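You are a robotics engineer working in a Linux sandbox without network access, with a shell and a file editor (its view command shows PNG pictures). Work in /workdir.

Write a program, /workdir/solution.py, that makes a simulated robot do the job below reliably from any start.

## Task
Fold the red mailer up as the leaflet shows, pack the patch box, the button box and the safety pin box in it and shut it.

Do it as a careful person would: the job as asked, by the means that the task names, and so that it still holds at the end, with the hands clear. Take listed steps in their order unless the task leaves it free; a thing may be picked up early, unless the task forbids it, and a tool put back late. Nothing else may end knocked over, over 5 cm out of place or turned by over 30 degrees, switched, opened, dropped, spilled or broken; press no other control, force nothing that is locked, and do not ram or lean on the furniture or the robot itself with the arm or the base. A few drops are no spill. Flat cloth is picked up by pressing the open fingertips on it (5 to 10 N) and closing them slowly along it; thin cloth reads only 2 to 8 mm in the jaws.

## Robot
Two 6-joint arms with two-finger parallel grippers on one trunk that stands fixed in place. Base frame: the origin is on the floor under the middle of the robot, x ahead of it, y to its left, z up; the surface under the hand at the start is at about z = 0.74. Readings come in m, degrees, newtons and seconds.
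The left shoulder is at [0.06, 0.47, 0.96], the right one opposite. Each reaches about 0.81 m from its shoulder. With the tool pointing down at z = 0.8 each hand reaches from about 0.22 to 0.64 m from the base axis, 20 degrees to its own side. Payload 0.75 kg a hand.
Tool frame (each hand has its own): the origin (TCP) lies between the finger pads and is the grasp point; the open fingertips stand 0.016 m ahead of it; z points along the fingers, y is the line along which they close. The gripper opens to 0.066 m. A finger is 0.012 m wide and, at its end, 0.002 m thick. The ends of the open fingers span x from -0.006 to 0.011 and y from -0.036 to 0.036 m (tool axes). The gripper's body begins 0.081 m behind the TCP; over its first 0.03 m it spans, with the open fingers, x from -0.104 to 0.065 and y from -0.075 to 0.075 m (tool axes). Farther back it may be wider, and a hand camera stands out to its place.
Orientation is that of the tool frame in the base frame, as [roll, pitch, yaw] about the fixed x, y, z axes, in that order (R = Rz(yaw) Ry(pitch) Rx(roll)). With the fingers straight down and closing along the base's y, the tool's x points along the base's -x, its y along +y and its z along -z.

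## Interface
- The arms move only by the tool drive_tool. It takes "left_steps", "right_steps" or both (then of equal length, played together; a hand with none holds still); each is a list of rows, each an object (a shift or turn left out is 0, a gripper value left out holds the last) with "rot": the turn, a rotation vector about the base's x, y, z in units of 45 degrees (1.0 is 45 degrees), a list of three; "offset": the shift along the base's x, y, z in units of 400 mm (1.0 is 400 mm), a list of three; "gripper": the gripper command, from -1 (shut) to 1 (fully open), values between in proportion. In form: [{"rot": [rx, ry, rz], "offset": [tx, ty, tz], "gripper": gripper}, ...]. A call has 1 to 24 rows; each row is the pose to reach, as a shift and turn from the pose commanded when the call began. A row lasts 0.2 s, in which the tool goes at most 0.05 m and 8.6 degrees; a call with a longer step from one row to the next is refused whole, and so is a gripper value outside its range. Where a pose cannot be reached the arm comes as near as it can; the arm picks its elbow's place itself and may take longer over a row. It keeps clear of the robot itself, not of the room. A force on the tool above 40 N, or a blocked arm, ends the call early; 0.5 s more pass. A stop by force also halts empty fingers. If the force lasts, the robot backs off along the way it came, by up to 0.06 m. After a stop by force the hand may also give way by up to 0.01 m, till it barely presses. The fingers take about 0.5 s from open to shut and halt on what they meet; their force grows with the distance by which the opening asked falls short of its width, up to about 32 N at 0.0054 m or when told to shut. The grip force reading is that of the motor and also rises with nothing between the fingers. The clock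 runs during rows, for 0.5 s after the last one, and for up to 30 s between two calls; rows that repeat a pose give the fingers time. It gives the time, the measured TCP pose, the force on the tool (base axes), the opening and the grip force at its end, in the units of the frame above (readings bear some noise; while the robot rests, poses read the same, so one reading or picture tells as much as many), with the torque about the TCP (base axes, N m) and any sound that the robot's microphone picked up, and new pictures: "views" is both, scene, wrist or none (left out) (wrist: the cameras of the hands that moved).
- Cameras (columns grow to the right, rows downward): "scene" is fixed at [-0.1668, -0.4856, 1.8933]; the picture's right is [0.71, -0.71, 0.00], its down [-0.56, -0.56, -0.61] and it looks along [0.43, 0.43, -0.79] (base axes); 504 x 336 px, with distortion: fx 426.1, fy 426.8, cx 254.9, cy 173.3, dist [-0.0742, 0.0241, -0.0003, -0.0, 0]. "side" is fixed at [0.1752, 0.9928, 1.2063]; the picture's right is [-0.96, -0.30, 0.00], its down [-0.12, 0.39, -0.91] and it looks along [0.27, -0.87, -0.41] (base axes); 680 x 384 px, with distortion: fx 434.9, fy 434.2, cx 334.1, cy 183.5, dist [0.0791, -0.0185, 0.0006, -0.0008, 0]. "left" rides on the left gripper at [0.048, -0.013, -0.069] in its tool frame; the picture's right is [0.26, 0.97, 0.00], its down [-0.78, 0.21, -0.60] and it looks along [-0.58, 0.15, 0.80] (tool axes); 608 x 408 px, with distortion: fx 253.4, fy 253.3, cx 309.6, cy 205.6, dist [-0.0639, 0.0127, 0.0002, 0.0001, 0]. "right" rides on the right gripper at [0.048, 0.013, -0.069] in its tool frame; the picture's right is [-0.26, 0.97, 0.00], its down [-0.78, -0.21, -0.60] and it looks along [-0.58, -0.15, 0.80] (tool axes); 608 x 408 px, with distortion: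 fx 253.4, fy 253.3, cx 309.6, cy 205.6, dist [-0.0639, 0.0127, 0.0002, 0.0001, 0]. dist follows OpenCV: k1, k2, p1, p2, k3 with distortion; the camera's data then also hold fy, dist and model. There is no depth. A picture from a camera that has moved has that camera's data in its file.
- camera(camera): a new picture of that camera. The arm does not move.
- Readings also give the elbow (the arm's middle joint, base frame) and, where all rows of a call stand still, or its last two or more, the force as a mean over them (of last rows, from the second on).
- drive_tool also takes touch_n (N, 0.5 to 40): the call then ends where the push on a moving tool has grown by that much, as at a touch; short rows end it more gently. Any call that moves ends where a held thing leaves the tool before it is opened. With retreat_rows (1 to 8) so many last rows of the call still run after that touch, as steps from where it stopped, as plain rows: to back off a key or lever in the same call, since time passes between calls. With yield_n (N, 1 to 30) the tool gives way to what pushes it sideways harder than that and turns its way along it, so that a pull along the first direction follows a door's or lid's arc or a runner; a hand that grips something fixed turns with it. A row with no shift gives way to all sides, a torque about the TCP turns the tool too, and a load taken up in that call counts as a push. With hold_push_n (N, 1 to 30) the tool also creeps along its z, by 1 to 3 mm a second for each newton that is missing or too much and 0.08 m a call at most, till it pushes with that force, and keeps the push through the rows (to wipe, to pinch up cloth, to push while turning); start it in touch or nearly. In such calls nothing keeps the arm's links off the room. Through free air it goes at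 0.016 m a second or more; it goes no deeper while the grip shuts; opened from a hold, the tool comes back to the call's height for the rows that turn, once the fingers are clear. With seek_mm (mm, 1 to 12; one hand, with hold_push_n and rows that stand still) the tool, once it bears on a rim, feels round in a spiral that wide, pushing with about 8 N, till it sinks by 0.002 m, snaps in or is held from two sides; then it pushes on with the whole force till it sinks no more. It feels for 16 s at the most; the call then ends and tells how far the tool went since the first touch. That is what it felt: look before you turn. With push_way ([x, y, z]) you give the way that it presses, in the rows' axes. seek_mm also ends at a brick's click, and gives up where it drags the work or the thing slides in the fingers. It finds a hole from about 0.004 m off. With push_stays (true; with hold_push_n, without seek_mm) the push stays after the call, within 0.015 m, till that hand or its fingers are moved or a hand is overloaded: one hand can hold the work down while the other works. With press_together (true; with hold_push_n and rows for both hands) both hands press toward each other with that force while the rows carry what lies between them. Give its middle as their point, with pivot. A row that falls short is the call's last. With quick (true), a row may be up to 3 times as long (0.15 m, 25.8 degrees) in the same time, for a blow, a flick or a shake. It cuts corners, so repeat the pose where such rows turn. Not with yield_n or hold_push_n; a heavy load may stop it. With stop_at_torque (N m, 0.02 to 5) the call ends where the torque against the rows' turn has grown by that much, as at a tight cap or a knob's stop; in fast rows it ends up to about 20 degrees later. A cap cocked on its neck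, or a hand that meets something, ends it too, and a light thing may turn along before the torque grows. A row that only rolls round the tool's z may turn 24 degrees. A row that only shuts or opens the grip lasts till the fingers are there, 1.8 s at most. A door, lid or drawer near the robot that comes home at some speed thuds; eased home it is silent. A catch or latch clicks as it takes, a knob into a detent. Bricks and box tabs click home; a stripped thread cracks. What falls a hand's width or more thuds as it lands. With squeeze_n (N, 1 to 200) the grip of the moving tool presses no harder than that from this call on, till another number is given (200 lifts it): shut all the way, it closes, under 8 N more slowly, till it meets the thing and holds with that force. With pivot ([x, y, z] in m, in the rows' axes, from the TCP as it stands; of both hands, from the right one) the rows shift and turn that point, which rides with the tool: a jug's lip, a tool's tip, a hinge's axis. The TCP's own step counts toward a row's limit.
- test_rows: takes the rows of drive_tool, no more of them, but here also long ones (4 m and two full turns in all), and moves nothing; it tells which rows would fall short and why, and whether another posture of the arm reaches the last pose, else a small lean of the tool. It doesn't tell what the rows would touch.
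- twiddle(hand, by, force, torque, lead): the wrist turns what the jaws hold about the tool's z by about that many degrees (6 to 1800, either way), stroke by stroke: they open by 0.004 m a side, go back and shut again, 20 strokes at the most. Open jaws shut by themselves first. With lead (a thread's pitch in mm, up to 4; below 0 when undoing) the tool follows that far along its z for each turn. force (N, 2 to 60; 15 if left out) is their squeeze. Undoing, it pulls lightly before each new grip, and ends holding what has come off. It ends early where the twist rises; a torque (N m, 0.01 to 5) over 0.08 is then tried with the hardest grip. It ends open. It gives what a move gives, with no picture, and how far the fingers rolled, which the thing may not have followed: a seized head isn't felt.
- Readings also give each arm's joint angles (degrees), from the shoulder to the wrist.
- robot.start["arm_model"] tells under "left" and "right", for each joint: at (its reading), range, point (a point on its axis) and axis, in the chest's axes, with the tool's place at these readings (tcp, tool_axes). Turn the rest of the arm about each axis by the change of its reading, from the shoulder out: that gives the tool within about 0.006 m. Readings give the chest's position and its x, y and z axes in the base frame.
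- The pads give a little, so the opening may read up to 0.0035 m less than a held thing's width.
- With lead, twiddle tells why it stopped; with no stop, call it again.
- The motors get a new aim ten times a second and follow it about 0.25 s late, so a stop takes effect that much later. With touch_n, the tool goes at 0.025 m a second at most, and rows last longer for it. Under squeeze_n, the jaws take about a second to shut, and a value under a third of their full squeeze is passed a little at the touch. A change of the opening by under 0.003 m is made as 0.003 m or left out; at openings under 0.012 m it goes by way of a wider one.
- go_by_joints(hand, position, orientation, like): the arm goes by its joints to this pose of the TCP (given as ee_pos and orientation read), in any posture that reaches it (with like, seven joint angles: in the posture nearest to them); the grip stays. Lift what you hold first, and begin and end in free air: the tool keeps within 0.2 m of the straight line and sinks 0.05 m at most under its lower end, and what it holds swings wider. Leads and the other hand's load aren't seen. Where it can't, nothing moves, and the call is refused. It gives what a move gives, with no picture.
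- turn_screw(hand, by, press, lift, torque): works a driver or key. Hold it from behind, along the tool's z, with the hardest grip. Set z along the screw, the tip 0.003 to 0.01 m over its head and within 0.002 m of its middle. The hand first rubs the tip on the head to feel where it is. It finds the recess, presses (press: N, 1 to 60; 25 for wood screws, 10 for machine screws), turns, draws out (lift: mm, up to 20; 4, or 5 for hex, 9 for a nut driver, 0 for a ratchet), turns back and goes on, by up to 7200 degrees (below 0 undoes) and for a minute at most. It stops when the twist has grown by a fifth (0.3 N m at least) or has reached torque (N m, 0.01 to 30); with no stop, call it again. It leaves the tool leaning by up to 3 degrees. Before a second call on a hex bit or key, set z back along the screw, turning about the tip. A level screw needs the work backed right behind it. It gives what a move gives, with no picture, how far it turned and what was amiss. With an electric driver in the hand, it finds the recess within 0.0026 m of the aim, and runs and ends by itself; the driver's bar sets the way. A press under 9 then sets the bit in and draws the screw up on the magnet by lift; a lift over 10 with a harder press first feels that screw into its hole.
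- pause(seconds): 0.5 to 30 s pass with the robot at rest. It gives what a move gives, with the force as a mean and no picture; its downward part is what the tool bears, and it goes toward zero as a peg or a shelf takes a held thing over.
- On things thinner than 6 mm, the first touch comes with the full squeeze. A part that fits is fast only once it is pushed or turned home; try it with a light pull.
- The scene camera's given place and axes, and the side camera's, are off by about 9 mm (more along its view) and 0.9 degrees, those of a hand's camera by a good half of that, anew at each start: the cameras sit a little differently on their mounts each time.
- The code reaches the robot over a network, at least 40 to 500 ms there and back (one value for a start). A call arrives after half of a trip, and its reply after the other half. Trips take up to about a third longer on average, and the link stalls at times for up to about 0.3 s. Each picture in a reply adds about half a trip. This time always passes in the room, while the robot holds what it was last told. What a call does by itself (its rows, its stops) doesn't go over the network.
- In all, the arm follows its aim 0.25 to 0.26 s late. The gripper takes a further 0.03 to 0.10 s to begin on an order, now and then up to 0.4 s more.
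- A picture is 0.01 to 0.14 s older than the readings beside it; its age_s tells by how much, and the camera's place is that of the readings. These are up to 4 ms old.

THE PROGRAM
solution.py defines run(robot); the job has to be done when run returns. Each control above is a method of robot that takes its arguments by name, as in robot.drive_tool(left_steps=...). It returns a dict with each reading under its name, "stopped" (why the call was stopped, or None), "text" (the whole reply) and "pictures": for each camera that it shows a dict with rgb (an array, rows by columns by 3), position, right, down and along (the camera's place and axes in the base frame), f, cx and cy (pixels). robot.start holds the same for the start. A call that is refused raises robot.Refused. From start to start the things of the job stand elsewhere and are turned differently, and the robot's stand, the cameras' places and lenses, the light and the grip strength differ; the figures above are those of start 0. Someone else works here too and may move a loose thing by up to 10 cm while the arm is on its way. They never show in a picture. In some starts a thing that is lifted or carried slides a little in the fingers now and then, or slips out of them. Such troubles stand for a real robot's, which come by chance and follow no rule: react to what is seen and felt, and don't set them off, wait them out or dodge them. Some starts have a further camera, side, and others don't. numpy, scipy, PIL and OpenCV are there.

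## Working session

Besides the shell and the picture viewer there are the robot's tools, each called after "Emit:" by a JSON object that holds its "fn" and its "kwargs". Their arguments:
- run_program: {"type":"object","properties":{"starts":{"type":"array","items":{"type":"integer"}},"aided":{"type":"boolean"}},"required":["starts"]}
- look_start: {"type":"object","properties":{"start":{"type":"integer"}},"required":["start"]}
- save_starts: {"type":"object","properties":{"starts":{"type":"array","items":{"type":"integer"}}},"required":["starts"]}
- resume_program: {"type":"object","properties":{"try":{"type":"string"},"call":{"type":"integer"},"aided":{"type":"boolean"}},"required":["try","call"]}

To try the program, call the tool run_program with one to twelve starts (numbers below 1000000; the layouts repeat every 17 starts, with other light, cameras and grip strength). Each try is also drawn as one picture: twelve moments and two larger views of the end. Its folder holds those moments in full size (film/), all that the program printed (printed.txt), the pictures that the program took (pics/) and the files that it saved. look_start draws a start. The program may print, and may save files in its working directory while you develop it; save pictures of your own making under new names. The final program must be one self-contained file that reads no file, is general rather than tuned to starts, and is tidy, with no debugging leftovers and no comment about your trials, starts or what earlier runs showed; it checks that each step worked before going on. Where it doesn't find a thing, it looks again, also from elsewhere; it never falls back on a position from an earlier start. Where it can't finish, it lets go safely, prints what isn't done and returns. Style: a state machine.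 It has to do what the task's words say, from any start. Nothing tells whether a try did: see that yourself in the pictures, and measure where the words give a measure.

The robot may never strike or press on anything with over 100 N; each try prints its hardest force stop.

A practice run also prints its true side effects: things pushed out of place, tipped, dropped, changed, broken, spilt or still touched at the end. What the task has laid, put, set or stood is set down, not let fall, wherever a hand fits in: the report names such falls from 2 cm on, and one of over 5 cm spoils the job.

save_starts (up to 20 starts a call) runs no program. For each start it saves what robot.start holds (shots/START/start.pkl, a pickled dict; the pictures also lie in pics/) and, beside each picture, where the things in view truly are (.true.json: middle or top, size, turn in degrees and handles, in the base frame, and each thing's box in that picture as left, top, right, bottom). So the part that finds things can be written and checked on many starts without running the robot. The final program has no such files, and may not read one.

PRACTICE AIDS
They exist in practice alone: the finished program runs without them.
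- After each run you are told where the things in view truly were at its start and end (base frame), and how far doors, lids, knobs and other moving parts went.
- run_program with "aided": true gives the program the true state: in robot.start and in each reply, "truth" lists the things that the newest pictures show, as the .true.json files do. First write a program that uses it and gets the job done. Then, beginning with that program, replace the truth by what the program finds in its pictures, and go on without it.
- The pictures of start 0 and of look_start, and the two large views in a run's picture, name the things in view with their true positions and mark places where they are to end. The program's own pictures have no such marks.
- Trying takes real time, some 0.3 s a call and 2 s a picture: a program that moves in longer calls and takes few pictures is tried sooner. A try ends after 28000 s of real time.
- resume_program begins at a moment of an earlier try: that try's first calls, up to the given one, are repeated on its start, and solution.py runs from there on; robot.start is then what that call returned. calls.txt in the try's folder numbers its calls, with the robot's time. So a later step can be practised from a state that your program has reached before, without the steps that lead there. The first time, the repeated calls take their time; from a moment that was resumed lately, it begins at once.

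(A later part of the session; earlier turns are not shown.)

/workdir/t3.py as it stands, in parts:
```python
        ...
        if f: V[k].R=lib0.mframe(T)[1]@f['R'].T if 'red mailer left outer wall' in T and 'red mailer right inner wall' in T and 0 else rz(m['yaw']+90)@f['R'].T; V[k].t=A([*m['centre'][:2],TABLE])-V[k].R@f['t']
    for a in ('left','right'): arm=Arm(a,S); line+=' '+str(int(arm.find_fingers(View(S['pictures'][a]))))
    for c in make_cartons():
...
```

```bash
cd /workdir && cat exp_cal.py; ls old old/src_v1; grep -l "wing" runs/*/solution.py 2>/dev/null | head -3; ls runs/030_start0 runs/034_start0; cat body_keep.py | head -60
```

```text
def truth_place(P):
    m=P.T['red mailer']; return Place(m['centre'][0],m['centre'][1],m['yaw']+90)
def err(arm):
    p,R=arm.tip(); return np.append((p-arm.goal[0])*1000,np.degrees(rotv(R@arm.goal[1].T)))
old:
exp_job.py
src_v1

old/src_v1:
a_geometry.py
b_vision.py
c_arm.py
runs/006_start0/solution.py
runs/007_start0/solution.py
runs/008_start3/solution.py
runs/030_start0:
calls.txt
ck_B.pkl
ck_C.pkl
film
film.png
log.pkl
out.txt
pics
printed.txt
solution.py

runs/034_start0:
calls.txt
ck_F.pkl
ck_G.pkl
film
film.png
log.pkl
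out.txt
pics
printed.txt
solution.py
def body(P):
    J=lab.load('024_start0','A',P,globals()); rig=J.rig; L,R=rig.arms
    def show(tag,cam=None,**k): J.truth('   %s %s %s'%(tag,J.where(L,True),J.place.R.T@L.force),cam,**k)
    rig.go(L,*J.pose((200,160,60),-90,10,-90,OPEN,True)); J.truth('','scene')
    lever(J,L,'lw',(200,151),90,-90,-22,38,wait=2)
    J.truth('','scene',place=True,lw=30)
    lab.save(J,'B')
    def at(p,az,tilt): return J.pose(p,az,tilt,-90,OPEN,True)
    rig.go(L,*J.pose((190,130,110),-90,0,-90,OPEN)); P0=at((195,175,90),-90,58); rig.jump(L,*P0[:2],flipped(L,P0)); print(L.q)
    rig.move({L:[at((198,165,20),-90,60),at((198,160,5),-90,60),at((198,135,5),-90,61),at((198,125,28),-90,62),at((198,104,42),-90,62)]},step=.01); show('bend','scene')
    rig.move({L:[at((190,150,25),-90,62),at((162,150,8),-95,62)]}); rig.move({L:[at((158,100,4),-95,62)]},step=.008); show('under','scene',lw=38)
    rig.move({L:[at((157,97,16),-95,68)]},step=.006); show('up','scene',back=7)
    def fork(th,Y=72,tilt=78): return carried(J,'back',at((156,Y,-3),-95,tilt),back=th)
    rig.move({L:[fork(16,72,72)]},step=.006); show('in','scene',back=16)
    if not lab.DRY and J.angles['back']<8: return
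    for th in (40,70,98):
        rig.move({L:[fork(t,72,min(72+t/4,88)) for t in (th-15,th)]},step=.015); show('fork %d'%th,'scene',back=th)
    P.pause(seconds=4)
    rig.move({L:[fork(80,72,88),fork(60,72,88),fork(50,72,86),fork(50,175,86)]}); show('out','scene',back=55,lid=5)
    lab.save(J,'C')
    def at(p,az,tilt): return J.pose(p,az,tilt,-90,0)
    rig.move({L:[at((150,165,70),-110,65),at((135,90,45),-135,62),at(on('back',(118,50,-9),back=55),-145,64)]}); show('behind','scene')
    for th,az,tilt,Y in ((90,-160,55,30),(110,-165,50,20),(130,-170,45,20),(145,-170,42,20),(157,-170,42,20)):
        rig.go(L,*at(on('back',(118,Y,-4),back=th),az,tilt),step=.012); show('back %d'%th,'scene',back=th,lid=min(5,(100-th)*1.3))
    P.pause(seconds=8); show('held','side')
    rig.move({L:[at(on('back',(112,20,-6),back=th),-160,tilt) for th,tilt in ((140,45),(120,52),(100,58),(80,62))]}); show('released','scene',back=88,lid=-40)
    J.truth('','side'); lab.save(J,'D')
```

```bash
cd /workdir && cat src/*.py > core.py && sed -i "s/line+=' '+str(int(arm.find_fingers(View(S\['pictures'\]\[a\]))))/arm.find_fingers(View(S['pictures'][a])); line+=' '+str(len(arm.finger_fits))/" t3.py && python3 t3.py
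```

```text
0 blank [-7. -2.  0.] 1.3s  l:278 r:None s:243 1 1 [14. -5.  2.] [13. -7.  3.] [16. -4.  1.]
1 blank [-8.  1.  1.] 1.2s  l:263 r:None s:354 1 1 [ 0. -8.  3.] [ -3. -12.   5.] [-8. -2.  6.]
2 blank [-7. -2. -2.] 1.2s  l:319 r:None s:353 1 1 [-13. -15.  -4.] [ -8. -10.  -4.] None
3 blank [3. 8. 1.] 1.2s  l:330 r:None s:354 1 1 [-9. 13.  1.] [-12.  12.   1.] [-8. 15.  6.]
4 blank [ 9. -8.  2.] 1.3s  l:273 r:None s:266 1 1 [-5. -8.  1.] [ -3. -10.  -0.] None
5 blank [ 4.  1. -1.] 1.3s  l:230 r:76 s:255 1 1 [3. 1. 0.] [ 5.  0. -0.] [ 3.  0. -1.]
6 blank [ 0. 18.  0.] 1.3s  l:348 r:None s:275 1 1 [  5. -21.   0.] [  5. -17.   0.] [  1. -22.   2.]
7 blank [-1.  3. -1.] 1.3s  l:286 r:None s:282 1 1 [-0.  0. -2.] [-3.  4. -1.] [-3. -2. -1.]
8 blank [4. 9. 1.] 1.3s  l:344 r:83 s:360 1 1 [ 2.  1. -1.] [ 2.  3. -1.] [-1.  1.  0.]
9 blank [ 1. -6.  2.] 1.3s  l:232 r:None s:357 1 1 [-6. -6. -1.] [-7. -0. -0.] [-3. -7.  3.]
10 blank [12.  6. -1.] 1.3s  l:234 r:None s:208 1 1 [25.  4.  4.] [24.  0.  3.] [32.  7.  4.]
11 blank [ 5.  7. -1.] 1.3s  l:304 r:None s:361 1 1 [-7. 11.  3.] [-7.  5.  4.] [-13.  17.   5.]
12 blank [ -5. -10.  -4.] 1.3s  l:340 r:None s:358 1 1 [-15.  -3.   1.] [-16.  -3.   1.] None
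13 blank [  1. -13.  -1.] 1.3s  l:339 r:None s:249 1 1 [ 1. -8.  4.] [  2. -13.   4.] [ 0. -5.  5.]
14 blank [-28.  -2.   0.] 1.3s  l:336 r:None s:312 1 1 [-15.  27.  -2.] [-18.  29.   0.] [-19.  28.  -3.]
15 blank [ 7.  4. -2.] 1.3s  l:268 r:74 s:260 1 1 [-0.  0. -0.] [ 1.  1. -0.] [-0.  0.  2.]
16 blank [-12.   5.   2.] 1.3s  l:275 r:112 s:312 1 1 [-1.  1. -0.] [-1.  1. -0.] [-2.  2.  6.]
```

```bash
cd /workdir && for r in 030 034 035 036 040; do echo "=== $r"; awk '/^def body/{f=1} f' runs/${r}_start0/solution.py | tail -n +1 | awk 'BEGIN{n=0} /^def body/{n++; buf=""} {buf=buf"\n"$0} END{print buf}' | cut -c1-420; done
```

```text
=== 030

def body(P):
    J=lab.load('028_start0','B',P,globals()); rig=J.rig; L,R=rig.arms; J.angles['lw']=17
    def show(tag,cam=None,arm=L,**k): J.truth('   %s %s %s w%.1f'%(tag,J.where(arm,True),J.place.R.T@arm.force,arm.width*1000),cam,**k)
    p,Rm=R.goal; rig.move({R:[(p,Rm,None,-EZ*8),(p+[.04,.016,0],Rm,None,-EZ*8)]},step=.006); J.truth('dragged','scene',place=True)
    if lab.DRY: J.place=Place(.44,.165,29)
    unhold(J,R); hold(J,R,(-10,-205),30,40,jump=False)
    rig.go(L,*J.pose((150,80,70),-90,0,-90,OPEN)); rig.jump(L,*J.pose((-95,50,70),0,2,90)[:2]); print(L.q)
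    lever(J,L,'front',(-132,50),180,90,0,50,wait=2); J.truth('','scene',place=True,front=22)
    lab.save(J,'B')
    def at(p,az,tilt): return J.pose(p,az,tilt,-90,OPEN,True)
    rig.go(L,*J.pose((-20,60,130),0,0,90,OPEN)); P0=at((195,175,90),-90,58); rig.jump(L,*P0[:2],flipped(L,P0)); print(L.q)
    def wing(th,w,grip=0.0,off=0,Y=122,psi=0): return carried(J,'lw',J.pose((195,Y,1.5+off),-90+psi*0,90,-90,grip),back=th,lw=w)
    rig.move({L:[at((195,165,20),-90,60),at((195,160,5),-90,60),at((195,135,5),-90,60)]},step=.01)
    rig.move({L:[wing(0,35,.05,22),wing(0,35,.012,3),wing(0,35,0)]},step=.005); show('pinch','scene',lw=35)
    for th,w,psi in ((15,35,0),(40,25,0),(70,15,5),(95,5,12),(120,-5,20),(140,-14,27),(160,-24,30)):
        rig.move({L:[wing(th,w,psi=psi)]} if th<20 else {L:[wing(th-12,w+4,psi=max(psi-3,0)),wing(th,w,psi=psi)]},step=.015); show('carry %d'%th,'scene',back=th,lw=w)
    P.pause(seconds=5); show('held','side')
    rig.move({L:[wing(140,-14,psi=27),wing(120,-5,psi=25),wing(100,0,psi=20),wing(90,0,psi=18),wing(90,0,.03,psi=18),wing(90,0,.03,Y=180,psi=10)]},squeeze_n=200); show('out','scene',back=90,lid=0,lw=0)
    J.truth('','side'); lab.save(J,'C')
=== 034

def body(P):
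    J=lab.load('032_start0','E',P,globals()); rig=J.rig; L,R=rig.arms; J.angles.update(back=84,lid=7,lw=0,front=87,lfe=-11,rfe=-11,lbe=-12,rbe=-12)
    J.truth('','scene',place=True); unhold(J,R,150); rig.go(R,A([.3,-.25,.95]),aim(30,10))
    def grab(z,g): return J.pose((-61,35,z),0,0,90,g)
    rig.move({L:[grab(100,.03),grab(55,.03)]}); rig.move({L:[grab(55,0),grab(59,0)]}); J.truth('grabbed %s'%L.force,'scene'); way=[]
    for J.place in (Place(.41,.165,17),Place(.38,.15,5),Place(.38,.08,0),Place(.38,.01,0)): way.append(grab(59,0))
    rig.move({L:way},step=.012,turn=3); J.truth('%s'%L.force); rig.move({L:[grab(55,0),grab(55,.03),grab(130,.03)]}); J.truth('moved','scene',place=True)
    rig.go(L,*J.pose((-80,200,140),0,0,90,0)); rig.jump(L,*J.pose((-70,230,110),-90,50,0)[:2]); rig.jump(R,*J.pose((-60,-150,160),0,0,180)[:2]); print(L.q,R.q)
    stand_on(J,R,-75); lab.save(J,'F')
    ear(J,L,'front'); J.truth('','scene'); rig.go(L,*J.pose((20,230,90),-90,56,0))
    ear(J,L,'back'); J.truth('','scene'); J.truth('','side'); lab.save(J,'G')
=== 035

def body(P):
    J=lab.load('034_start0','G',P,globals()); rig=J.rig; L,R=rig.arms
    side_wall(J,L,X=-25,lean=7); lab.save(J,'I')
=== 036

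def body(P):
    J=lab.load('034_start0','G',P,globals()); rig=J.rig; L,R=rig.arms
    nudge(J,L,'back'); nudge(J,L,'front'); lab.save(J,'G2')
    side_wall(J,L,X=-25,lean=7); lab.save(J,'I')
=== 040

def body(P):
    J=lab.load('039_start0','I',P,globals()); rig=J.rig; L,R=rig.arms; J.truth('',place=True,lid=-13)
    rig.go(L,*J.pose((-25,110,170),-90,0,-90,.04)); pinch_wall(J,L); unhold(J,R,140); J.truth('','scene',place=True)
    rig.go(R,*J.pose((-40,-170,170),0,0,180)); rig.jump(R,*J.pose((-80,-190,90),95,56)[:2]); print(R.q)
    ear(J,R,'front'); ear(J,R,'back'); lab.save(J,'K')
    side_wall(J,R,X=-25,lean=7); lab.save(J,'L')
```

View /workdir/v/a.png

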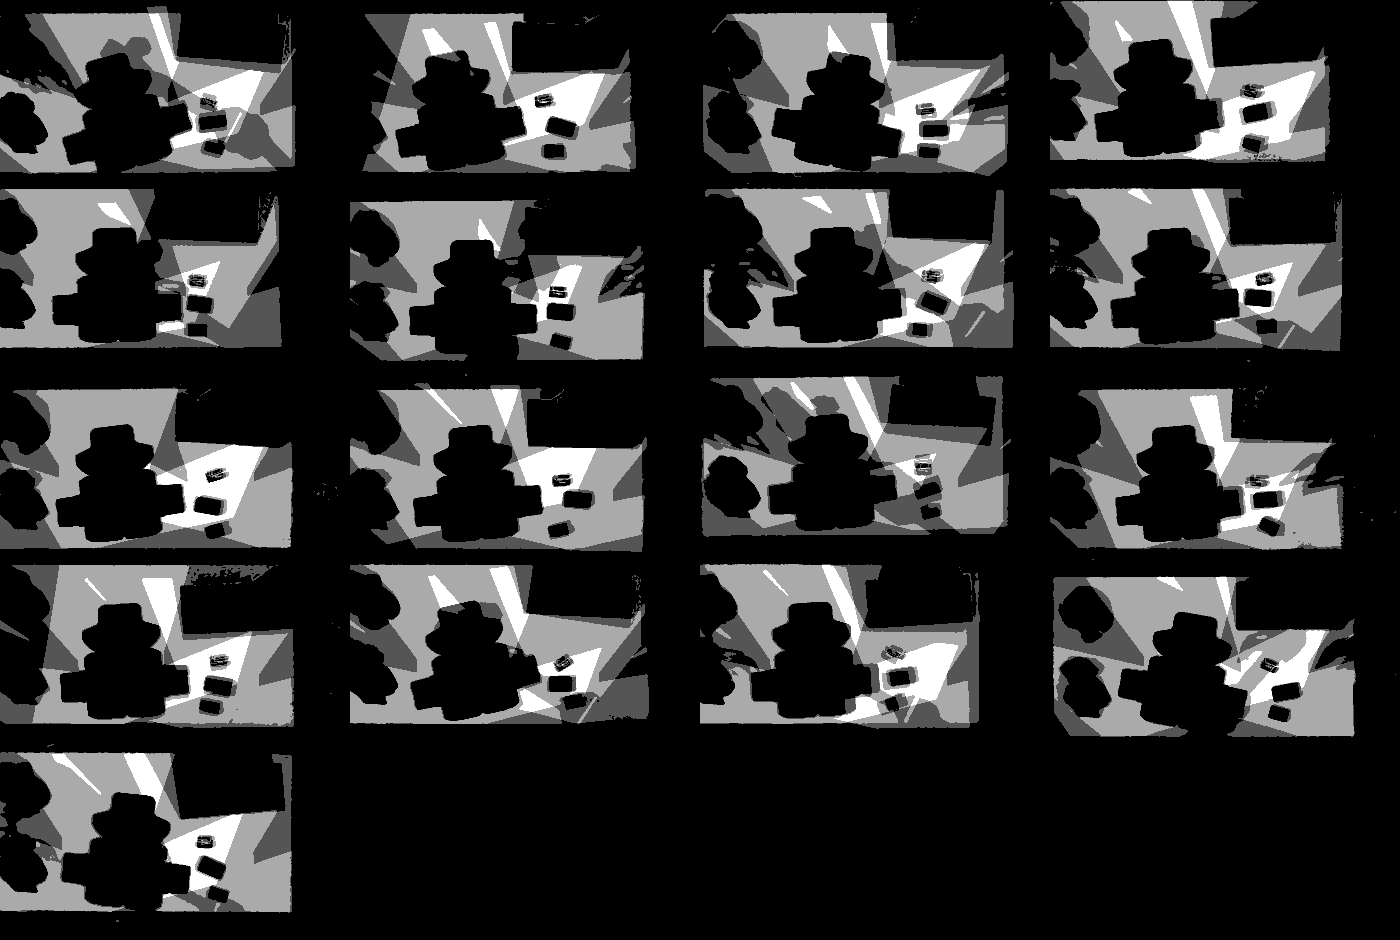

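```bash
cd /workdir && for r in 017 019 024 028; do d=$(ls -d runs/${r}_* | head -1); echo "=== $d"; awk 'BEGIN{n=0} /^def body/{n++; buf=""} {buf=buf"\n"$0} END{print buf}' $d/solution.py | cut -c1-420; done; grep -n "def cal" -A22 runs/024_start0/solution.py | tail -40 | cut -c1-300
```

```text
=== runs/017_start0

def body(P):
    J=lab.load('015_start0','p',P,globals()); rig=J.rig; L,R=rig.arms
    drag(J,L,(95,122),Place(.415,.14,35)); J.truth('dragged','left',place=True)
    rig.go(L,*J.pose((60,160,150),-90,15,-90,grip=.02)); J.truth('','left',place=True); print(J.place.x,J.place.y,J.place.yaw)
    hold(J,R,(-10,-70),20,38)
    lab.save(J,'A')
    g=.02
    def at(Y,Z,a=0,tilt=42): return J.pose(on('lbe',(88,Y,Z),lbe=a),-90,tilt,-90,g,True)
    rig.go(L,*at(160,30)); J.truth('','left')
    def show(tag): J.truth('%s %s %s'%(tag,J.where(L,True),L.force))
    rig.move({L:[at(158,10),at(157,0)]},step=.005); show('down')
    rig.go(L,*at(136,0),step=.004); show('push')
    for a in (10,20,30,40):
        rig.go(L,*at(136,1.5,a),step=.004); show('arc %d'%a)
    rig.go(L,*at(162,1.5,40),step=.006); show('free')
    lab.save(J,'B')
    def at(Y,Z,a=0,tilt=50): return J.pose(on('lbe',(88,Y,Z),lbe=a),-90,tilt,-90,0)
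    rig.move({L:[at(165,30),at(163,4),at(140,4)]},step=.008); show('under')
    for a,tilt in ((45,55),(90,55),(120,45),(150,25),(165,10),(178,5)):
        rig.go(L,*at(140,-2,a,tilt),step=.008); show('over %d'%a)
    rig.go(L,L.goal[0]-EZ*.008); show('press')
    rig.move({L:[at(140,-10,a,20) for a in (170,140,110,80,50)]}); show('released')
    J.truth('','left')
=== runs/019_start0

def body(P):
    J=lab.load('017_start0','A',P,globals()); rig=J.rig; L,R=rig.arms
    z=3+5*sind(38)
    rig.go(R,*J.pose((-10,-70,12),20,38))
    rig.move({R:[J.pose((-10,-70,z),20,38),J.pose((-10,-70,z),20,38,push=(0,0,-20))]},step=.006); print('hold',J.where(R),R.force)
    g=OPEN; tilt=10
    def at(Y,Z,a=0,F=0,N=0): return J.pose(on('lbe',(88,Y,Z),lbe=a),-90,tilt,-90,g,True,push=(0,-F*cosd(a),-F*sind(a)-N))
    rig.go(L,*at(160,30)); J.truth('','left',place=True); lab.save(J,'A')
    def show(tag): J.truth('   %s %s %s'%(tag,J.where(L,True),J.place.R.T@L.force))
    for tilt in (10,20,32,45,57,10):
        print('tilt',tilt); z=2.3*sind(tilt)-.5
        rig.move({L:[at(156,20),at(153.5,6),at(153,z),at(153,z,N=4)]},step=.005); show('down')
        rig.go(L,*at(148.5,z,F=3,N=4),step=.003); show('slide')
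        rig.go(L,*at(148.5,z,F=12,N=4),step=.003); show('push')
        rig.go(L,*at(148.5,z,10,10),step=.003); show('lift')
        rig.move({L:[at(150,z,10),at(157,z,10)]},step=.004); show('free')
=== runs/024_start0

def body(P):
    J=lab.load('019_start0','A',P,globals()); rig=J.rig; L,R=rig.arms
    z=3+5*sind(38)
    rig.move({R:[J.pose((-10,-70,z),20,38),J.pose((-10,-70,20),20,38),J.pose((-18,-52,20),15,40,0,OPEN)]},step=.01)
    rig.move({R:[J.pose((-18,-52,z),15,40,0,OPEN),J.pose((-18,-52,z),15,40,0,OPEN,push=(0,0,-22))]},step=.006); print('hold',J.where(R),R.force)
    J.truth('','left',place=True); lab.save(J,'A')
    def show(tag,cam=None,**k): J.truth('   %s %s %s'%(tag,J.where(L,True),J.place.R.T@L.force),cam,**k)
    rig.go(L,*J.pose((200,160,40),-90,10,-90,OPEN,True)); J.truth('','scene')
    pry(J,L,'lw',(197,151),90,(95,-70),-90,45,7)
    J.truth('','scene',place=True,lw=20)
    lab.save(J,'B')
    if J.angles['lw']<10: return
    def at(p,az,tilt): return J.pose(p,az,tilt,-90,0)
    rig.move({L:[at((198,175,55),-90,35),at((198,168,12),-90,55)]}); rig.move({L:[at((198,135,8),-90,56)]},step=.008); show('under','scene')
    rig.move({L:[at((195,110,25),-90,66),at((190,80,45),-92,72)]},step=.008); show('in','scene',back=15,lid=7,lw=30)
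    for th,az,tilt in ((25,-92,74),(45,-95,74),(65,-100,70)):
        rig.go(L,*at(on('lid',(190,72,-4),back=th,lid=.42*th),az,tilt),step=.012); show('lid %d'%th,'scene',back=th,lid=.42*th)
    rig.go(L,*at(on('lid',(165,65,-4),back=80,lid=20),-135,62),step=.012); show('swing','scene',back=80,lid=20)
    for th,az,tilt in ((90,-160,55),(110,-165,50),(130,-170,45),(145,-170,42),(157,-170,42)):
        rig.go(L,*at(on('back',(118,10,-4),back=th),az,tilt),step=.012); show('back %d'%th,'scene',back=th,lid=min(10,(100-th)*1.3))
    P.pause(seconds=8); show('held','side')
    rig.move({L:[at(on('back',(112,10,-6),back=th),-160,tilt) for th,tilt in ((140,45),(120,52),(100,62),(80,70))]}); show('released','scene',back=88,lid=-40)
    J.truth('','side'); lab.save(J,'C')
=== runs/028_start0

def body(P):
    J=lab.load('024_start0','A',P,globals()); rig=J.rig; L,R=rig.arms
    def show(tag,cam=None,**k): J.truth('   %s %s %s'%(tag,J.where(L,True),J.place.R.T@L.force),cam,**k)
    rig.go(L,*J.pose((200,160,60),-90,10,-90,OPEN,True)); J.truth('','scene')
    lever(J,L,'lw',(200,151),90,-90,-22,38,wait=2)
    J.truth('','scene',place=True,lw=30)
    lab.save(J,'B')
    def at(p,az,tilt): return J.pose(p,az,tilt,-90,OPEN,True)
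    rig.go(L,*J.pose((190,130,110),-90,0,-90,OPEN)); P0=at((195,175,90),-90,58); rig.jump(L,*P0[:2],flipped(L,P0)); print(L.q)
    rig.move({L:[at((198,165,20),-90,60),at((198,160,5),-90,60),at((198,135,5),-90,61),at((198,125,28),-90,62),at((198,104,42),-90,62)]},step=.01); show('bend','scene')
    rig.move({L:[at((190,150,25),-90,62),at((162,150,8),-95,62)]}); rig.move({L:[at((158,100,4),-95,62)]},step=.008); show('under','scene',lw=38)
    rig.move({L:[at((157,97,16),-95,68)]},step=.006); show('up','scene',back=7)
    def fork(th,Y=72,tilt=78): return carried(J,'back',at((156,Y,-3),-95,tilt),back=th)
    rig.move({L:[fork(16,72,72)]},step=.006); show('in','scene',back=16)
    if not lab.DRY and J.angles['back']<8: return
    for th in (40,70,98):
        rig.move({L:[fork(t,72,min(72+t/4,88)) for t in (th-15,th)]},step=.015); show('fork %d'%th,'scene',back=th)
    P.pause(seconds=4)
    rig.move({L:[fork(80,72,88),fork(60,72,88),fork(50,72,86),fork(50,175,86)]}); show('out','scene',back=55,lid=5)
    lab.save(J,'C')
    def at(p,az,tilt): return J.pose(p,az,tilt,-90,0)
    rig.move({L:[at((150,165,70),-110,65),at((135,90,45),-135,62),at(on('back',(118,50,-9),back=55),-145,64)]}); show('behind','scene')
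    for th,az,tilt,Y in ((90,-160,55,30),(110,-165,50,20),(130,-170,45,20),(145,-170,42,20),(157,-170,42,20)):
        rig.go(L,*at(on('back',(118,Y,-4),back=th),az,tilt),step=.012); show('back %d'%th,'scene',back=th,lid=min(5,(100-th)*1.3))
    P.pause(seconds=8); show('held','side')
    rig.move({L:[at(on('back',(112,20,-6),back=th),-160,tilt) for th,tilt in ((140,45),(120,52),(100,58),(80,62))]}); show('released','scene',back=88,lid=-40)
    J.truth('','side'); lab.save(J,'D')
434:def calibrate(arms, places):
435-    """Fits joint offsets, camera mounts and the blank's places to all sights of the flat blank."""
436-    slack = np.concatenate([[0.7, 0.7, 0.8, 2.0, 2.0, 4.0], [0.002] * 3, [0.005] * 3, [0.01] * 3])
437-
438-    def apply(x):
439-        for arm, v in zip(arms, x[:15 * len(arms)].reshape(-1, 15) * slack):
440-            arm.offsets, arm.shift = v[:6], v[6:9]
441-            arm.lens_t, arm.lens_R = arm.lens_given[1] + v[9:12], rotm(v[12:]) @ arm.lens_given[0]
442-        return [Place(p.x + v[0] / 100, p.y + v[1] / 100, p.yaw + v[2])
443-                for p, v in zip(places, x[15 * len(arms):].reshape(-1, 3))]
444-
445-    def misses(x):
446-        moved, out = apply(x), [x[:15 * len(arms)], x[15 * len(arms):] / 10]
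447-        for arm in arms:
448-            for q, index, fit, root in arm.sights:
449-                t, R = arm.camera(q)
450-                dR = R.T @ moved[index].R @ fit['R'].T
451-                out.append(root @ np.append(R.T @ (moved[index].t - t) - dR @ fit['t'], rotv(dR)))
452-        return np.concatenate(out)
453-
454-    best = least_squares(misses, np.zeros(15 * len(arms) + 3 * len(places)), loss='soft_l1', f_scale=2,
455-                         max_nfev=12, diff_step=None)
456-    places = apply(best.x)
```

```bash
cd /workdir && for r in 030 032 034 040; do echo "=== $r"; cut -c1-170 runs/${r}_start0/out.txt; done
```

```text
=== 030
[138] dragged at [38.  3.  1.] yaw +2 tilt 0 lw=17
hold [ -10.6 -206.6    6. ] [ 5.5  5.2 21.9]
[ 49.5  23.5 104.5  -2.   53.   -7.7]
[148]    down [-134.5   51.    -0.1] [-0.5 -3.  19.2] w=65.8 at [ 1. -1.  2.] yaw +0 tilt 0 
[149]    shut [-128.6   51.2    0.4] [-2.1  5.7 15.5] w=59.6 at [ 1. -1.  2.] yaw +0 tilt 0 
[150]    lift [-67.7  54.5   4. ] [-2.4  2.7  3.8] w=54.1 at [ 1. -1.  2.] yaw +0 tilt 0 
[152]    free [-50.1  54.2  27.4] [-6.1  5.  -2.5] w=65.6 at [15. -4. 19.] yaw -4 tilt 7 front=-1.1 back=-0.7 rfe=0.9 ro=2.0 rt=2.5 ri=2.1
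[153]  at [16. -5. 20.] yaw -4 tilt 7 front=-1.1 back=-0.7 rfe=1.0 ro=2.2 rt=2.5 ri=2.3
CHECKPOINT B call 153
[ -13.6   32.2  101.6 -106.3  -58.7  145. ]
[158]    pinch [193.1 115.   21.7] [-1.1 -2.1  2. ] w2.0 at [6. 0. 3.] yaw -1 tilt 1 lid=-0.9 rfe=1.3 rbe=1.3 tuck=0.7 lw=33
[160]    carry 15 [183.9 114.6  55. ] [ 4.5 -2.5 -3.6] w2.0 at [ 5.  1. 10.] yaw -1 tilt 4 back=8 lid=6 rfe=1.3 rbe=1.3 ro=1.9 rt=0.8 tuck=0.7 lw=31 ri=0.9
[162]    carry 40 [154.  119.7  98. ] [ 4.7 -0.6 -4.2] w2.0 at [-1.  1. 15.] yaw +1 tilt 4 back=28 lid=11 rfe=1.3 rbe=1.3 ro=-1.5 rt=2.3 tuck=0.7 lw=22 ri=3.0
[164]    carry 70 [ 98.8 122.1 131.1] [ 2.2 -1.4 -0.1] w2.0 at [-2.  2. 12.] yaw +1 tilt 2 back=64 lid=6 rfe=1.3 rbe=1.3 ro=-2.2 rt=2.1 lw=14 ri=2.6
[166]    carry 95 [ 44.7 123.  135.8] [ 4.1 -1.   0.4] w2.0 at [-3.  3. 10.] yaw +1 tilt 2 lid=4.1 rfe=1.3 rbe=1.3 ro=-1.7 rt=1.7 lw=6 ri=2.2
[168]    carry 120 [ -4.1 123.2 119.5] [ 3.6 -2.2  0.2] w2.2 at [-4.  3.  8.] yaw +2 tilt 2 rfe=1.3 rbe=1.3 ro=-0.6 rt=1.1 lw=-3.4 ri=1.4 rw=1.3
[170]    carry 140 [-34.3 122.1  96.3] [ 4.   0.4 -2.8] w2.0 at [-5.  4.  6.] yaw +2 tilt 2 lbe=-1.8 lo=-1.0 rfe=2.3 rbe=-3.4 ro=2.5 lw=-11 rw=1.3
[172]    carry 160 [-58.5 122.3  65. ] [ 1.5 15.2 12.1] w3.3 at [-8.  3.  2.] yaw +3 tilt 0 lbe=-15 rfe=1.3 rbe=-15 lw=-19 rw=1.3
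[174]    held [-58.5 122.3  65. ] [ 1.5 15.2 12.1] w3.3 at [-9.  3.  2.] yaw +3 tilt 0 lbe=-28 rfe=1.3 rbe=-28 lw=-20 rw=1.3
[176]    out [ 43.9 179.8 137.5] [ 2.5 -0.7 -3.3] w29.9 at [-9.  3.  2.] yaw +3 tilt 0 lbe=-12 rfe=1.3 rbe=-12 lw=-2.3 rw=1.3
[177]  at [-9.  3.  2.] yaw +3 tilt 0 lbe=-12 rfe=1.3 rbe=-12 lw=-2.3 rw=1.3
CHECKPOINT C call 177
real time 117 s
=== 032
[182]  at [-9.  3.  2.] yaw +3 tilt 0 back=84 lid=7 rfe=1.3 rbe=-12 lw=-2.3
[187]    down [-135.1   40.8    0.5] [-1.9  1.2 19.5] w=66.0 at [0. 0. 2.] yaw +0 tilt 0 back=84 rfe=1.3 rbe=-12 rw=1.3
[188]    shut [-129.3   41.1    0.7] [-1.4  3.2 13.7] w=59.8 at [-0. -0.  2.] yaw +0 tilt 0 back=84 rfe=1.3 rbe=-12 rw=1.3
[189]    lift [-66.7  41.5   9.2] [-1.8  5.9 15.7] w=59.6 at [-0. -0.  2.] yaw +0 tilt 0 front=33 back=84 rfe=1.3 rbe=-12 rw=1.3
[192]    free [-58.3  39.1  36.1] [ 0.6 -0.4 -1.9] w=66.0 at [0. 0. 2.] yaw +0 tilt 0 front=13 back=84 lid=7 rfe=1.3 rbe=-12 rw=1.3
[193]  at [0. 0. 2.] yaw +0 tilt 0 front=13 back=84 lid=7 rfe=1.3 rbe=-12 rw=1.3
[195]    under [-114.7  -25.7    6.3] [-0.6 -4.3 -2.9] w66.0 at [0. 0. 2.] yaw +0 tilt 0 front=13 back=84 lid=7 rfe=1.3 rbe=-12 rw=1.3
[197]    pinch [-99.  -22.4  35.8] [-0.  -3.1  0.5] w7.3 at [ 1. -1. 18.] yaw +0 tilt 5 front=31 back=84 lid=7 rfe=1.3 rbe=-12 ro=-2.0 rt=3.1 ri=3.5 rw=1.3
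[199]    up [-64.1 -24.5  56. ] [-1.3  4.1  0.2] w2.2 at [-0. -1. 13.] yaw +0 tilt 4 front=82 back=84 lid=7 lbe=-12 rfe=1.3 rbe=-12 rt=1.8 ri=1.9 rw=1.3
[201]    push 100 [-59.6 -25.1  56.7] [-3.8 -0.7  0.4] w30.8 at [ 1. -1. 13.] yaw +0 tilt 5 front=87 back=84 lid=7 lbe=-12 rfe=1.3 rbe=-12 ro=1.7 rt=1.3 ri=1.6 rw=1.3
[203]    push 120 [-39.3 -26.4  52.2] [-3.5 -0.7  1.9] w30.6 at [ 1. -0.  2.] yaw +0 tilt 0 front=110 back=84 lid=7 rfe=0.7 rbe=-12 tuck=0.7 rw=1.3
[205]    push 140 [-20.9 -26.5  41.7] [-2.9  4.4  3.4] w30.4 at [ 1. -0.  2.] yaw +0 tilt 0 front=133 back=84 lid=7 lbe=-12 rbe=-12 rw=1.3
[207]    push 162 [-11.1 -28.   34.8] [-10.   14.4  20.2] w29.7 at [ 5. -1.  1.] yaw -1 tilt 0 front=143 back=84 lid=7 lfe=-11 rfe=-11 rbe=-12 lw=-2.3 rw=1.3
[209]    held [-11.1 -28.   34.8] [-10.   14.4  20.2] w29.7 at [ 5. -1.  1.] yaw -1 tilt 0 front=148 back=84 lid=7 lfe=-28 lbe=-12 rfe=-28 rbe=-12 rw=1.3
[211]    free [-83.9 -26.  101.3] [-0.  -0.8 -1.8] w30.1 at [ 5. -1.  2.] yaw -1 tilt 0 front=87 back=84 lid=7 lfe=-11 rfe=-11 rbe=-12 tuck=0.7 rw=1.3
[212]  at [ 5. -1.  2.] yaw -1 tilt 0 front=87 back=84 lid=7 lfe=-11 rfe=-11 rbe=-12 tuck=0.7 rw=1.3
CHECKPOINT E call 212
real time 97 s
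=== 034
[213]  at [ 5. -1.  2.] yaw -1 tilt 0 front=87 back=84 lid=7 lfe=-11 rfe=-11 rbe=-12 tuck=0.7 rw=1.3
[218] grabbed [-1.1  0.9 -2.9] at [-2. -0.  4.] yaw +0 tilt 2 front=87 back=84 lid=7 lfe=-11 lbe=-12 rfe=-11 tuck=0.7 lw=-2.3
[219] [-2.4  4.8  0.4] at [-3. -1.  3.] yaw +1 tilt 2 front=88 back=83 lid=7 lfe=-11 lbe=-12 rfe=-11 tuck=0.7 lw=-2.3
[221] moved at [-3. -2.  1.] yaw +1 tilt 0 front=87 back=83 lid=7 lfe=-11 lbe=-12 rfe=-11 tuck=0.7 lw=-2.3 rw=1.3
[  16.     7.2  141.7   79.5   48.7 -138.8] [  53.4   15.6   97.6   -2.9   66.7 -129.2]
hold [-17.4 -75.7   2.2] [ 1.9  0.4 22.5]
CHECKPOINT F call 227
[229]    behind [-88.1 132.1  14.2] [-1.3  2.2  2.7] at [-0. -0.  1.] yaw +0 tilt 0 front=87 back=83 lfe=-11 rfe=-11 rbe=-12
[231]    swept [-21.8 100.3  16.4] [-2.4  3.3  1.3] at [-0. -0.  1.] yaw +0 tilt 0 front=87 back=83 lfe=89 lbe=-12 rfe=-11 rbe=-12
[233]    folded [-39.7  64.4  15.7] [-1.4  2.4  2.7] at [-0. -0.  1.] yaw +0 tilt 0 front=78 back=83 lfe=152 lbe=-12 rfe=-11 rbe=-12
[236]    free [-25.4 170.5  54.3] [ 2.8 -1.  -3. ] at [-0. -0.  1.] yaw +0 tilt 0 front=78 back=83 lfe=90 lbe=-12 rfe=-11 rbe=-12
[237]  at [-0. -0.  1.] yaw +0 tilt 0 front=78 back=83 lfe=90 lbe=-12 rfe=-11 rbe=-12
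[240]    behind [ 87.7 132.9  14.8] [-3.1  1.6  1.6] at [-0. -0.  2.] yaw +0 tilt 0 front=78 back=83 lbe=-10 rfe=-11 rbe=-12 lw=-2.3
[242]    swept [ 22.9 100.2  16.8] [ 2.5 -0.5 -2.7] at [-0. -0.  2.] yaw +0 tilt 0 front=78 lfe=90 lbe=89 rfe=-11 rbe=-12 lw=-2.3
[244]    folded [39.7 63.1 16.4] [-2.7  1.6  1.8] at [-0. -0.  2.] yaw +0 tilt 0 front=78 back=75 lfe=90 lbe=148 rfe=-11 rbe=-12 lw=-2.3
[247]    free [ 23.4 169.8  54.4] [ 1.6 -1.2 -4. ] at [-0. -0.  2.] yaw +0 tilt 0 front=78 lfe=90 lbe=88 rfe=-11 rbe=-12 lw=-2.3
[248]  at [-0. -0.  2.] yaw +0 tilt 0 front=78 lfe=90 lbe=88 rfe=-11 rbe=-12 lw=-2.3
[249]  at [-0. -0.  2.] yaw +0 tilt 0 front=78 lfe=90 lbe=88 rfe=-11 rbe=-12 lw=-2.3
CHECKPOINT G call 249
real time 105 s
=== 040
[318]  at [0. 1. 1.] yaw -0 tilt 0 front=88 back=87 lfe=90 lo=90 lt=83 rfe=-11 rbe=-12 li=97
hold [-26.7  95.1  49.8] [ 1.1 -1.4 16. ] 0.0086
[325]  at [0. 0. 2.] yaw -0 tilt 0 front=88 back=88 lid=-13 lfe=90 lo=90 lt=83 rfe=-11 tuck=0.7 li=98 rw=1.2
[  23.7   19.2  134.6   83.5   52.9 -149.1]
[329]    behind [ -89.7 -133.2   13.4] [-1.4 -2.1  1.1] at [0. 0. 2.] yaw -0 tilt 0 front=88 lfe=90 lbe=90 lo=90 lt=83 rfe=-11 li=98
[331]    swept [ -21.3 -101.2   14.9] [-3.  -2.9  2.4] at [0. 0. 2.] yaw -0 tilt 0 front=88 lfe=90 lo=90 lt=83 rfe=85 rbe=-12 li=98
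[333]    folded [-39.  -65.6  14.9] [-0.7 -2.2  3.4] at [0. 0. 1.] yaw -0 tilt 0 front=88 back=88 lfe=90 lbe=90 lo=90 lt=83 rfe=153 rbe=-12 li=98
[336]    free [ -25.  -169.4   54.9] [ 2.   1.7 -2.6] at [0. 0. 1.] yaw -0 tilt 0 front=88 lfe=90 lbe=90 lo=90 lt=83 rfe=90 rbe=-12 li=98
[338]    behind [  88.5 -132.    14.9] [-4.8 -2.   4.2] at [0. 0. 1.] yaw -0 tilt 0 front=88 lfe=90 lo=90 lt=83 rbe=-12 li=98 rw=1.2
[340]    swept [ 22.4 -99.7  16.7] [ 3.1  0.1 -2.4] at [-1.  0.  2.] yaw -0 tilt 0 front=88 lfe=90 lo=90 lt=83 rfe=90 rbe=88 li=98 rw=1.2
[342]    folded [ 39.2 -64.1  15.2] [-3.1 -3.3  2.3] at [0. 0. 2.] yaw -0 tilt 0 front=88 back=88 lfe=90 lbe=90 lo=90 lt=83 rfe=90 rbe=151 li=98 rw=1.2
[345]    free [  23.2 -170.    55. ] [ 3.2  1.7 -3. ] at [0. 0. 1.] yaw -0 tilt 0 front=88 lfe=90 lo=90 lt=83 rfe=90 rbe=89 li=98 rw=1.2
CHECKPOINT K call 345
[351]    down [  -1.  -250.4   -0. ] [ 3.5  2.2 20.4] w=64.2 at [0. 0. 2.] yaw -0 tilt 0 front=88 lfe=90 lo=90 lt=83 rfe=90 rbe=89 li=97
[352]    shut [  -1.3 -247.9    0.3] [-2.  -5.7 18.7] w=60.5 at [0. 0. 2.] yaw -0 tilt 0 front=88 lfe=90 lo=90 lt=83 rfe=90 rbe=89 li=97
[353]    lift [  -1.2 -185.3    7.9] [-6.5 -7.5 20.4] w=60.3 at [0. 0. 2.] yaw -0 tilt 0 front=88 lfe=90 lo=90 lt=83 rfe=91 rbe=89 li=97 ri=34
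[356]    free [  -0.9 -175.6   34.7] [-0.8 -0.6 -2.5] w=66.0 at [0. 0. 2.] yaw -0 tilt 0 front=88 lfe=90 lo=90 lt=83 rfe=90 rbe=89 rt=-1.1 li=97 ri=12
[357]    levered [  -0.8 -207.5   43.3] [-0.8 -0.6 -2.5] w=66.0 at [0. 0. 2.] yaw -0 tilt 0 front=88 lfe=90 lo=90 lt=83 rfe=90 rbe=89 rt=-1.1 li=97 ri=12
[ 17.5  15.9 132.8  76.8  41.7 -52.1]
[362]    pinch [ -25.3 -213.4   42.4] [-0.2  4.1 -3.2] w=2.0 at [0. 0. 2.] yaw -0 tilt 0 front=88 back=88 lfe=90 lo=90 lt=83 rfe=90 ro=6 rt=7 li=97 ri=27
[364]    up [-24.9 -94.3 132.5] [-2.9 -5.7 -1. ] w=2.0 at [-0. -1.  3.] yaw -0 tilt 1 front=88 lfe=90 lo=90 lt=84 rfe=90 rbe=89 ro=86 li=96 ri=12 rw=1.2
[367]    free [ -26.7 -194.8  145.8] [-0.4  0.  -1.7] w=29.9 at [0. 0. 1.] yaw -0 tilt 0 front=88 back=88 lid=-13 lfe=90 lo=90 lt=84 rt=-0.9 li=96 ri=13 rw=1.2
CHECKPOINT H call 368
[370]    roll 50 12 [ -24.6 -192.8   80.3] [-2.2 -1.8  2. ] w=65.8 at [0. 0. 1.] yaw -0 tilt 0 front=88 back=88 lfe=90 lo=90 lt=84 rfe=90 ro=49 li=96 ri=15
[371]    roll 70 25 [ -25.8 -142.4  102.4] [-0.6 -1.3 -2.6] w=65.8 at [0. 0. 2.] yaw -0 tilt 0 front=88 lfe=90 lo=90 lt=84 rfe=90 rbe=89 ro=72 rt=2.0 li=96 ri=18 rw=1.2
[372]    roll 86 50 [-23.9 -91.8  95.9] [-2.5 -3.4  1.4] w=65.8 at [0. 0. 2.] yaw -0 tilt 0 front=88 lfe=90 lo=90 lt=84 rfe=90 rbe=90 ro=90 rt=11 li=96 ri=30 rw=1.2
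[373]    roll 90 70 [-23.8 -77.   85.3] [-0.7 -4.2  1.5] w=65.8 at [0. 0. 1.] yaw -0 tilt 0 front=88 lfe=90 lo=90 lt=84 rfe=90 rbe=90 ro=90 rt=27 li=96 ri=41 rw=1.2
[374]    roll 90 92 [-23.6 -73.6  71.9] [-2.6 -4.1  2.9] w=65.8 at [0. 0. 1.] yaw -0 tilt 0 front=88 lfe=90 lo=90 lt=84 rfe=90 rbe=90 ro=90 rt=42 li=96 ri=46 rw=1.2
[375]    roll 90 120 [-24.1 -72.6  47. ] [-2.3 -3.2  3.6] w=62.9 at [0. 0. 1.] yaw -0 tilt 0 front=88 back=88 lfe=90 lo=90 lt=84 rfe=90 rbe=90 ro=90 rt=68 li=96 ri=47
[376]    roll 90 145 [-25.1 -77.9  27.2] [-2.6 -3.1  2.2] w=45.5 at [0. 0. 1.] yaw -0 tilt 0 front=88 back=88 lfe=90 lo=90 lt=84 rfe=89 rbe=89 ro=89 rt=95 li=96 ri=47
[377]    roll 90 160 [-24.5 -83.   22.3] [-1.9 -2.5  1.9] w=31.9 at [0. 0. 1.] yaw -0 tilt 0 front=88 back=88 lfe=90 lo=90 lt=84 rfe=90 rbe=90 ro=90 rt=99 li=96 ri=58
[379]    squeeze [-24.3 -93.1  25.1] [ 4.3  8.3 -1.6] w=8.1 at [0. 1. 1.] yaw -0 tilt 0 front=88 lfe=90 lo=90 lt=85 rfe=90 rbe=90 ro=90 rt=72 li=96 ri=108
[380]  at [0. 1. 1.] yaw -0 tilt 0 front=88 back=88 lfe=90 lo=90 lt=85 rfe=90 ro=90 rt=72 li=96 ri=108
[381]    eased [-24.5 -93.2  25.1] [ 4.2  8.1 -3.6] w=9.0 at [0. 1. 2.] yaw -0 tilt 0 front=88 back=88 lfe=90 lo=90 lt=85 rfe=90 ro=90 rt=72 li=96 ri=108
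   [382] heard: click, click
[382]    down [-23.2 -93.   19.2] [-0.6  0.5  6.6] w=9.5 at [0. 1. 1.] yaw -0 tilt 0 front=89 back=89 lfe=90 lo=90 lt=85 rfe=90 ro=90 rt=80 li=96 ri=100
[383]  at [0. 1. 1.] yaw -0 tilt 0 front=89 back=89 lfe=90 lo=90 lt=85 rfe=90 ro=90 rt=80 li=96 ri=100
[384]    open [-25.  -95.9  13.5] [0.5 0.3 1.5] w=24.2 at [0. 1. 1.] yaw -0 tilt 0 front=89 back=89 lfe=90 lo=90 lt=85 rfe=90 ro=90 rt=80 li=96 ri=99
[386]    off [-26.1 -91.4  99.7] [-0.8 -1.3 -2.3] w=40.3 at [0. 1. 1.] yaw -0 tilt 0 front=89 lfe=90 lo=90 lt=85 rfe=90 ro=90 rt=80 li=96 ri=99 rw=1.2
[388]    home [-25.1 -92.9  75.3] [ 2.8  3.8 25.9] at [0. 1. 1.] yaw -0 tilt 0 front=89 lfe=90 lo=90 lt=85 rfe=90 ro=90 rt=90 li=96 ri=90 rw=1.2
[390]  at [0. 1. 1.] yaw -0 tilt 0 front=89 lfe=90 lo=90 lt=85 rfe=90 ro=90 rt=90 li=96 ri=90 rw=1.2
CHECKPOINT L call 390
real time 267 s
```

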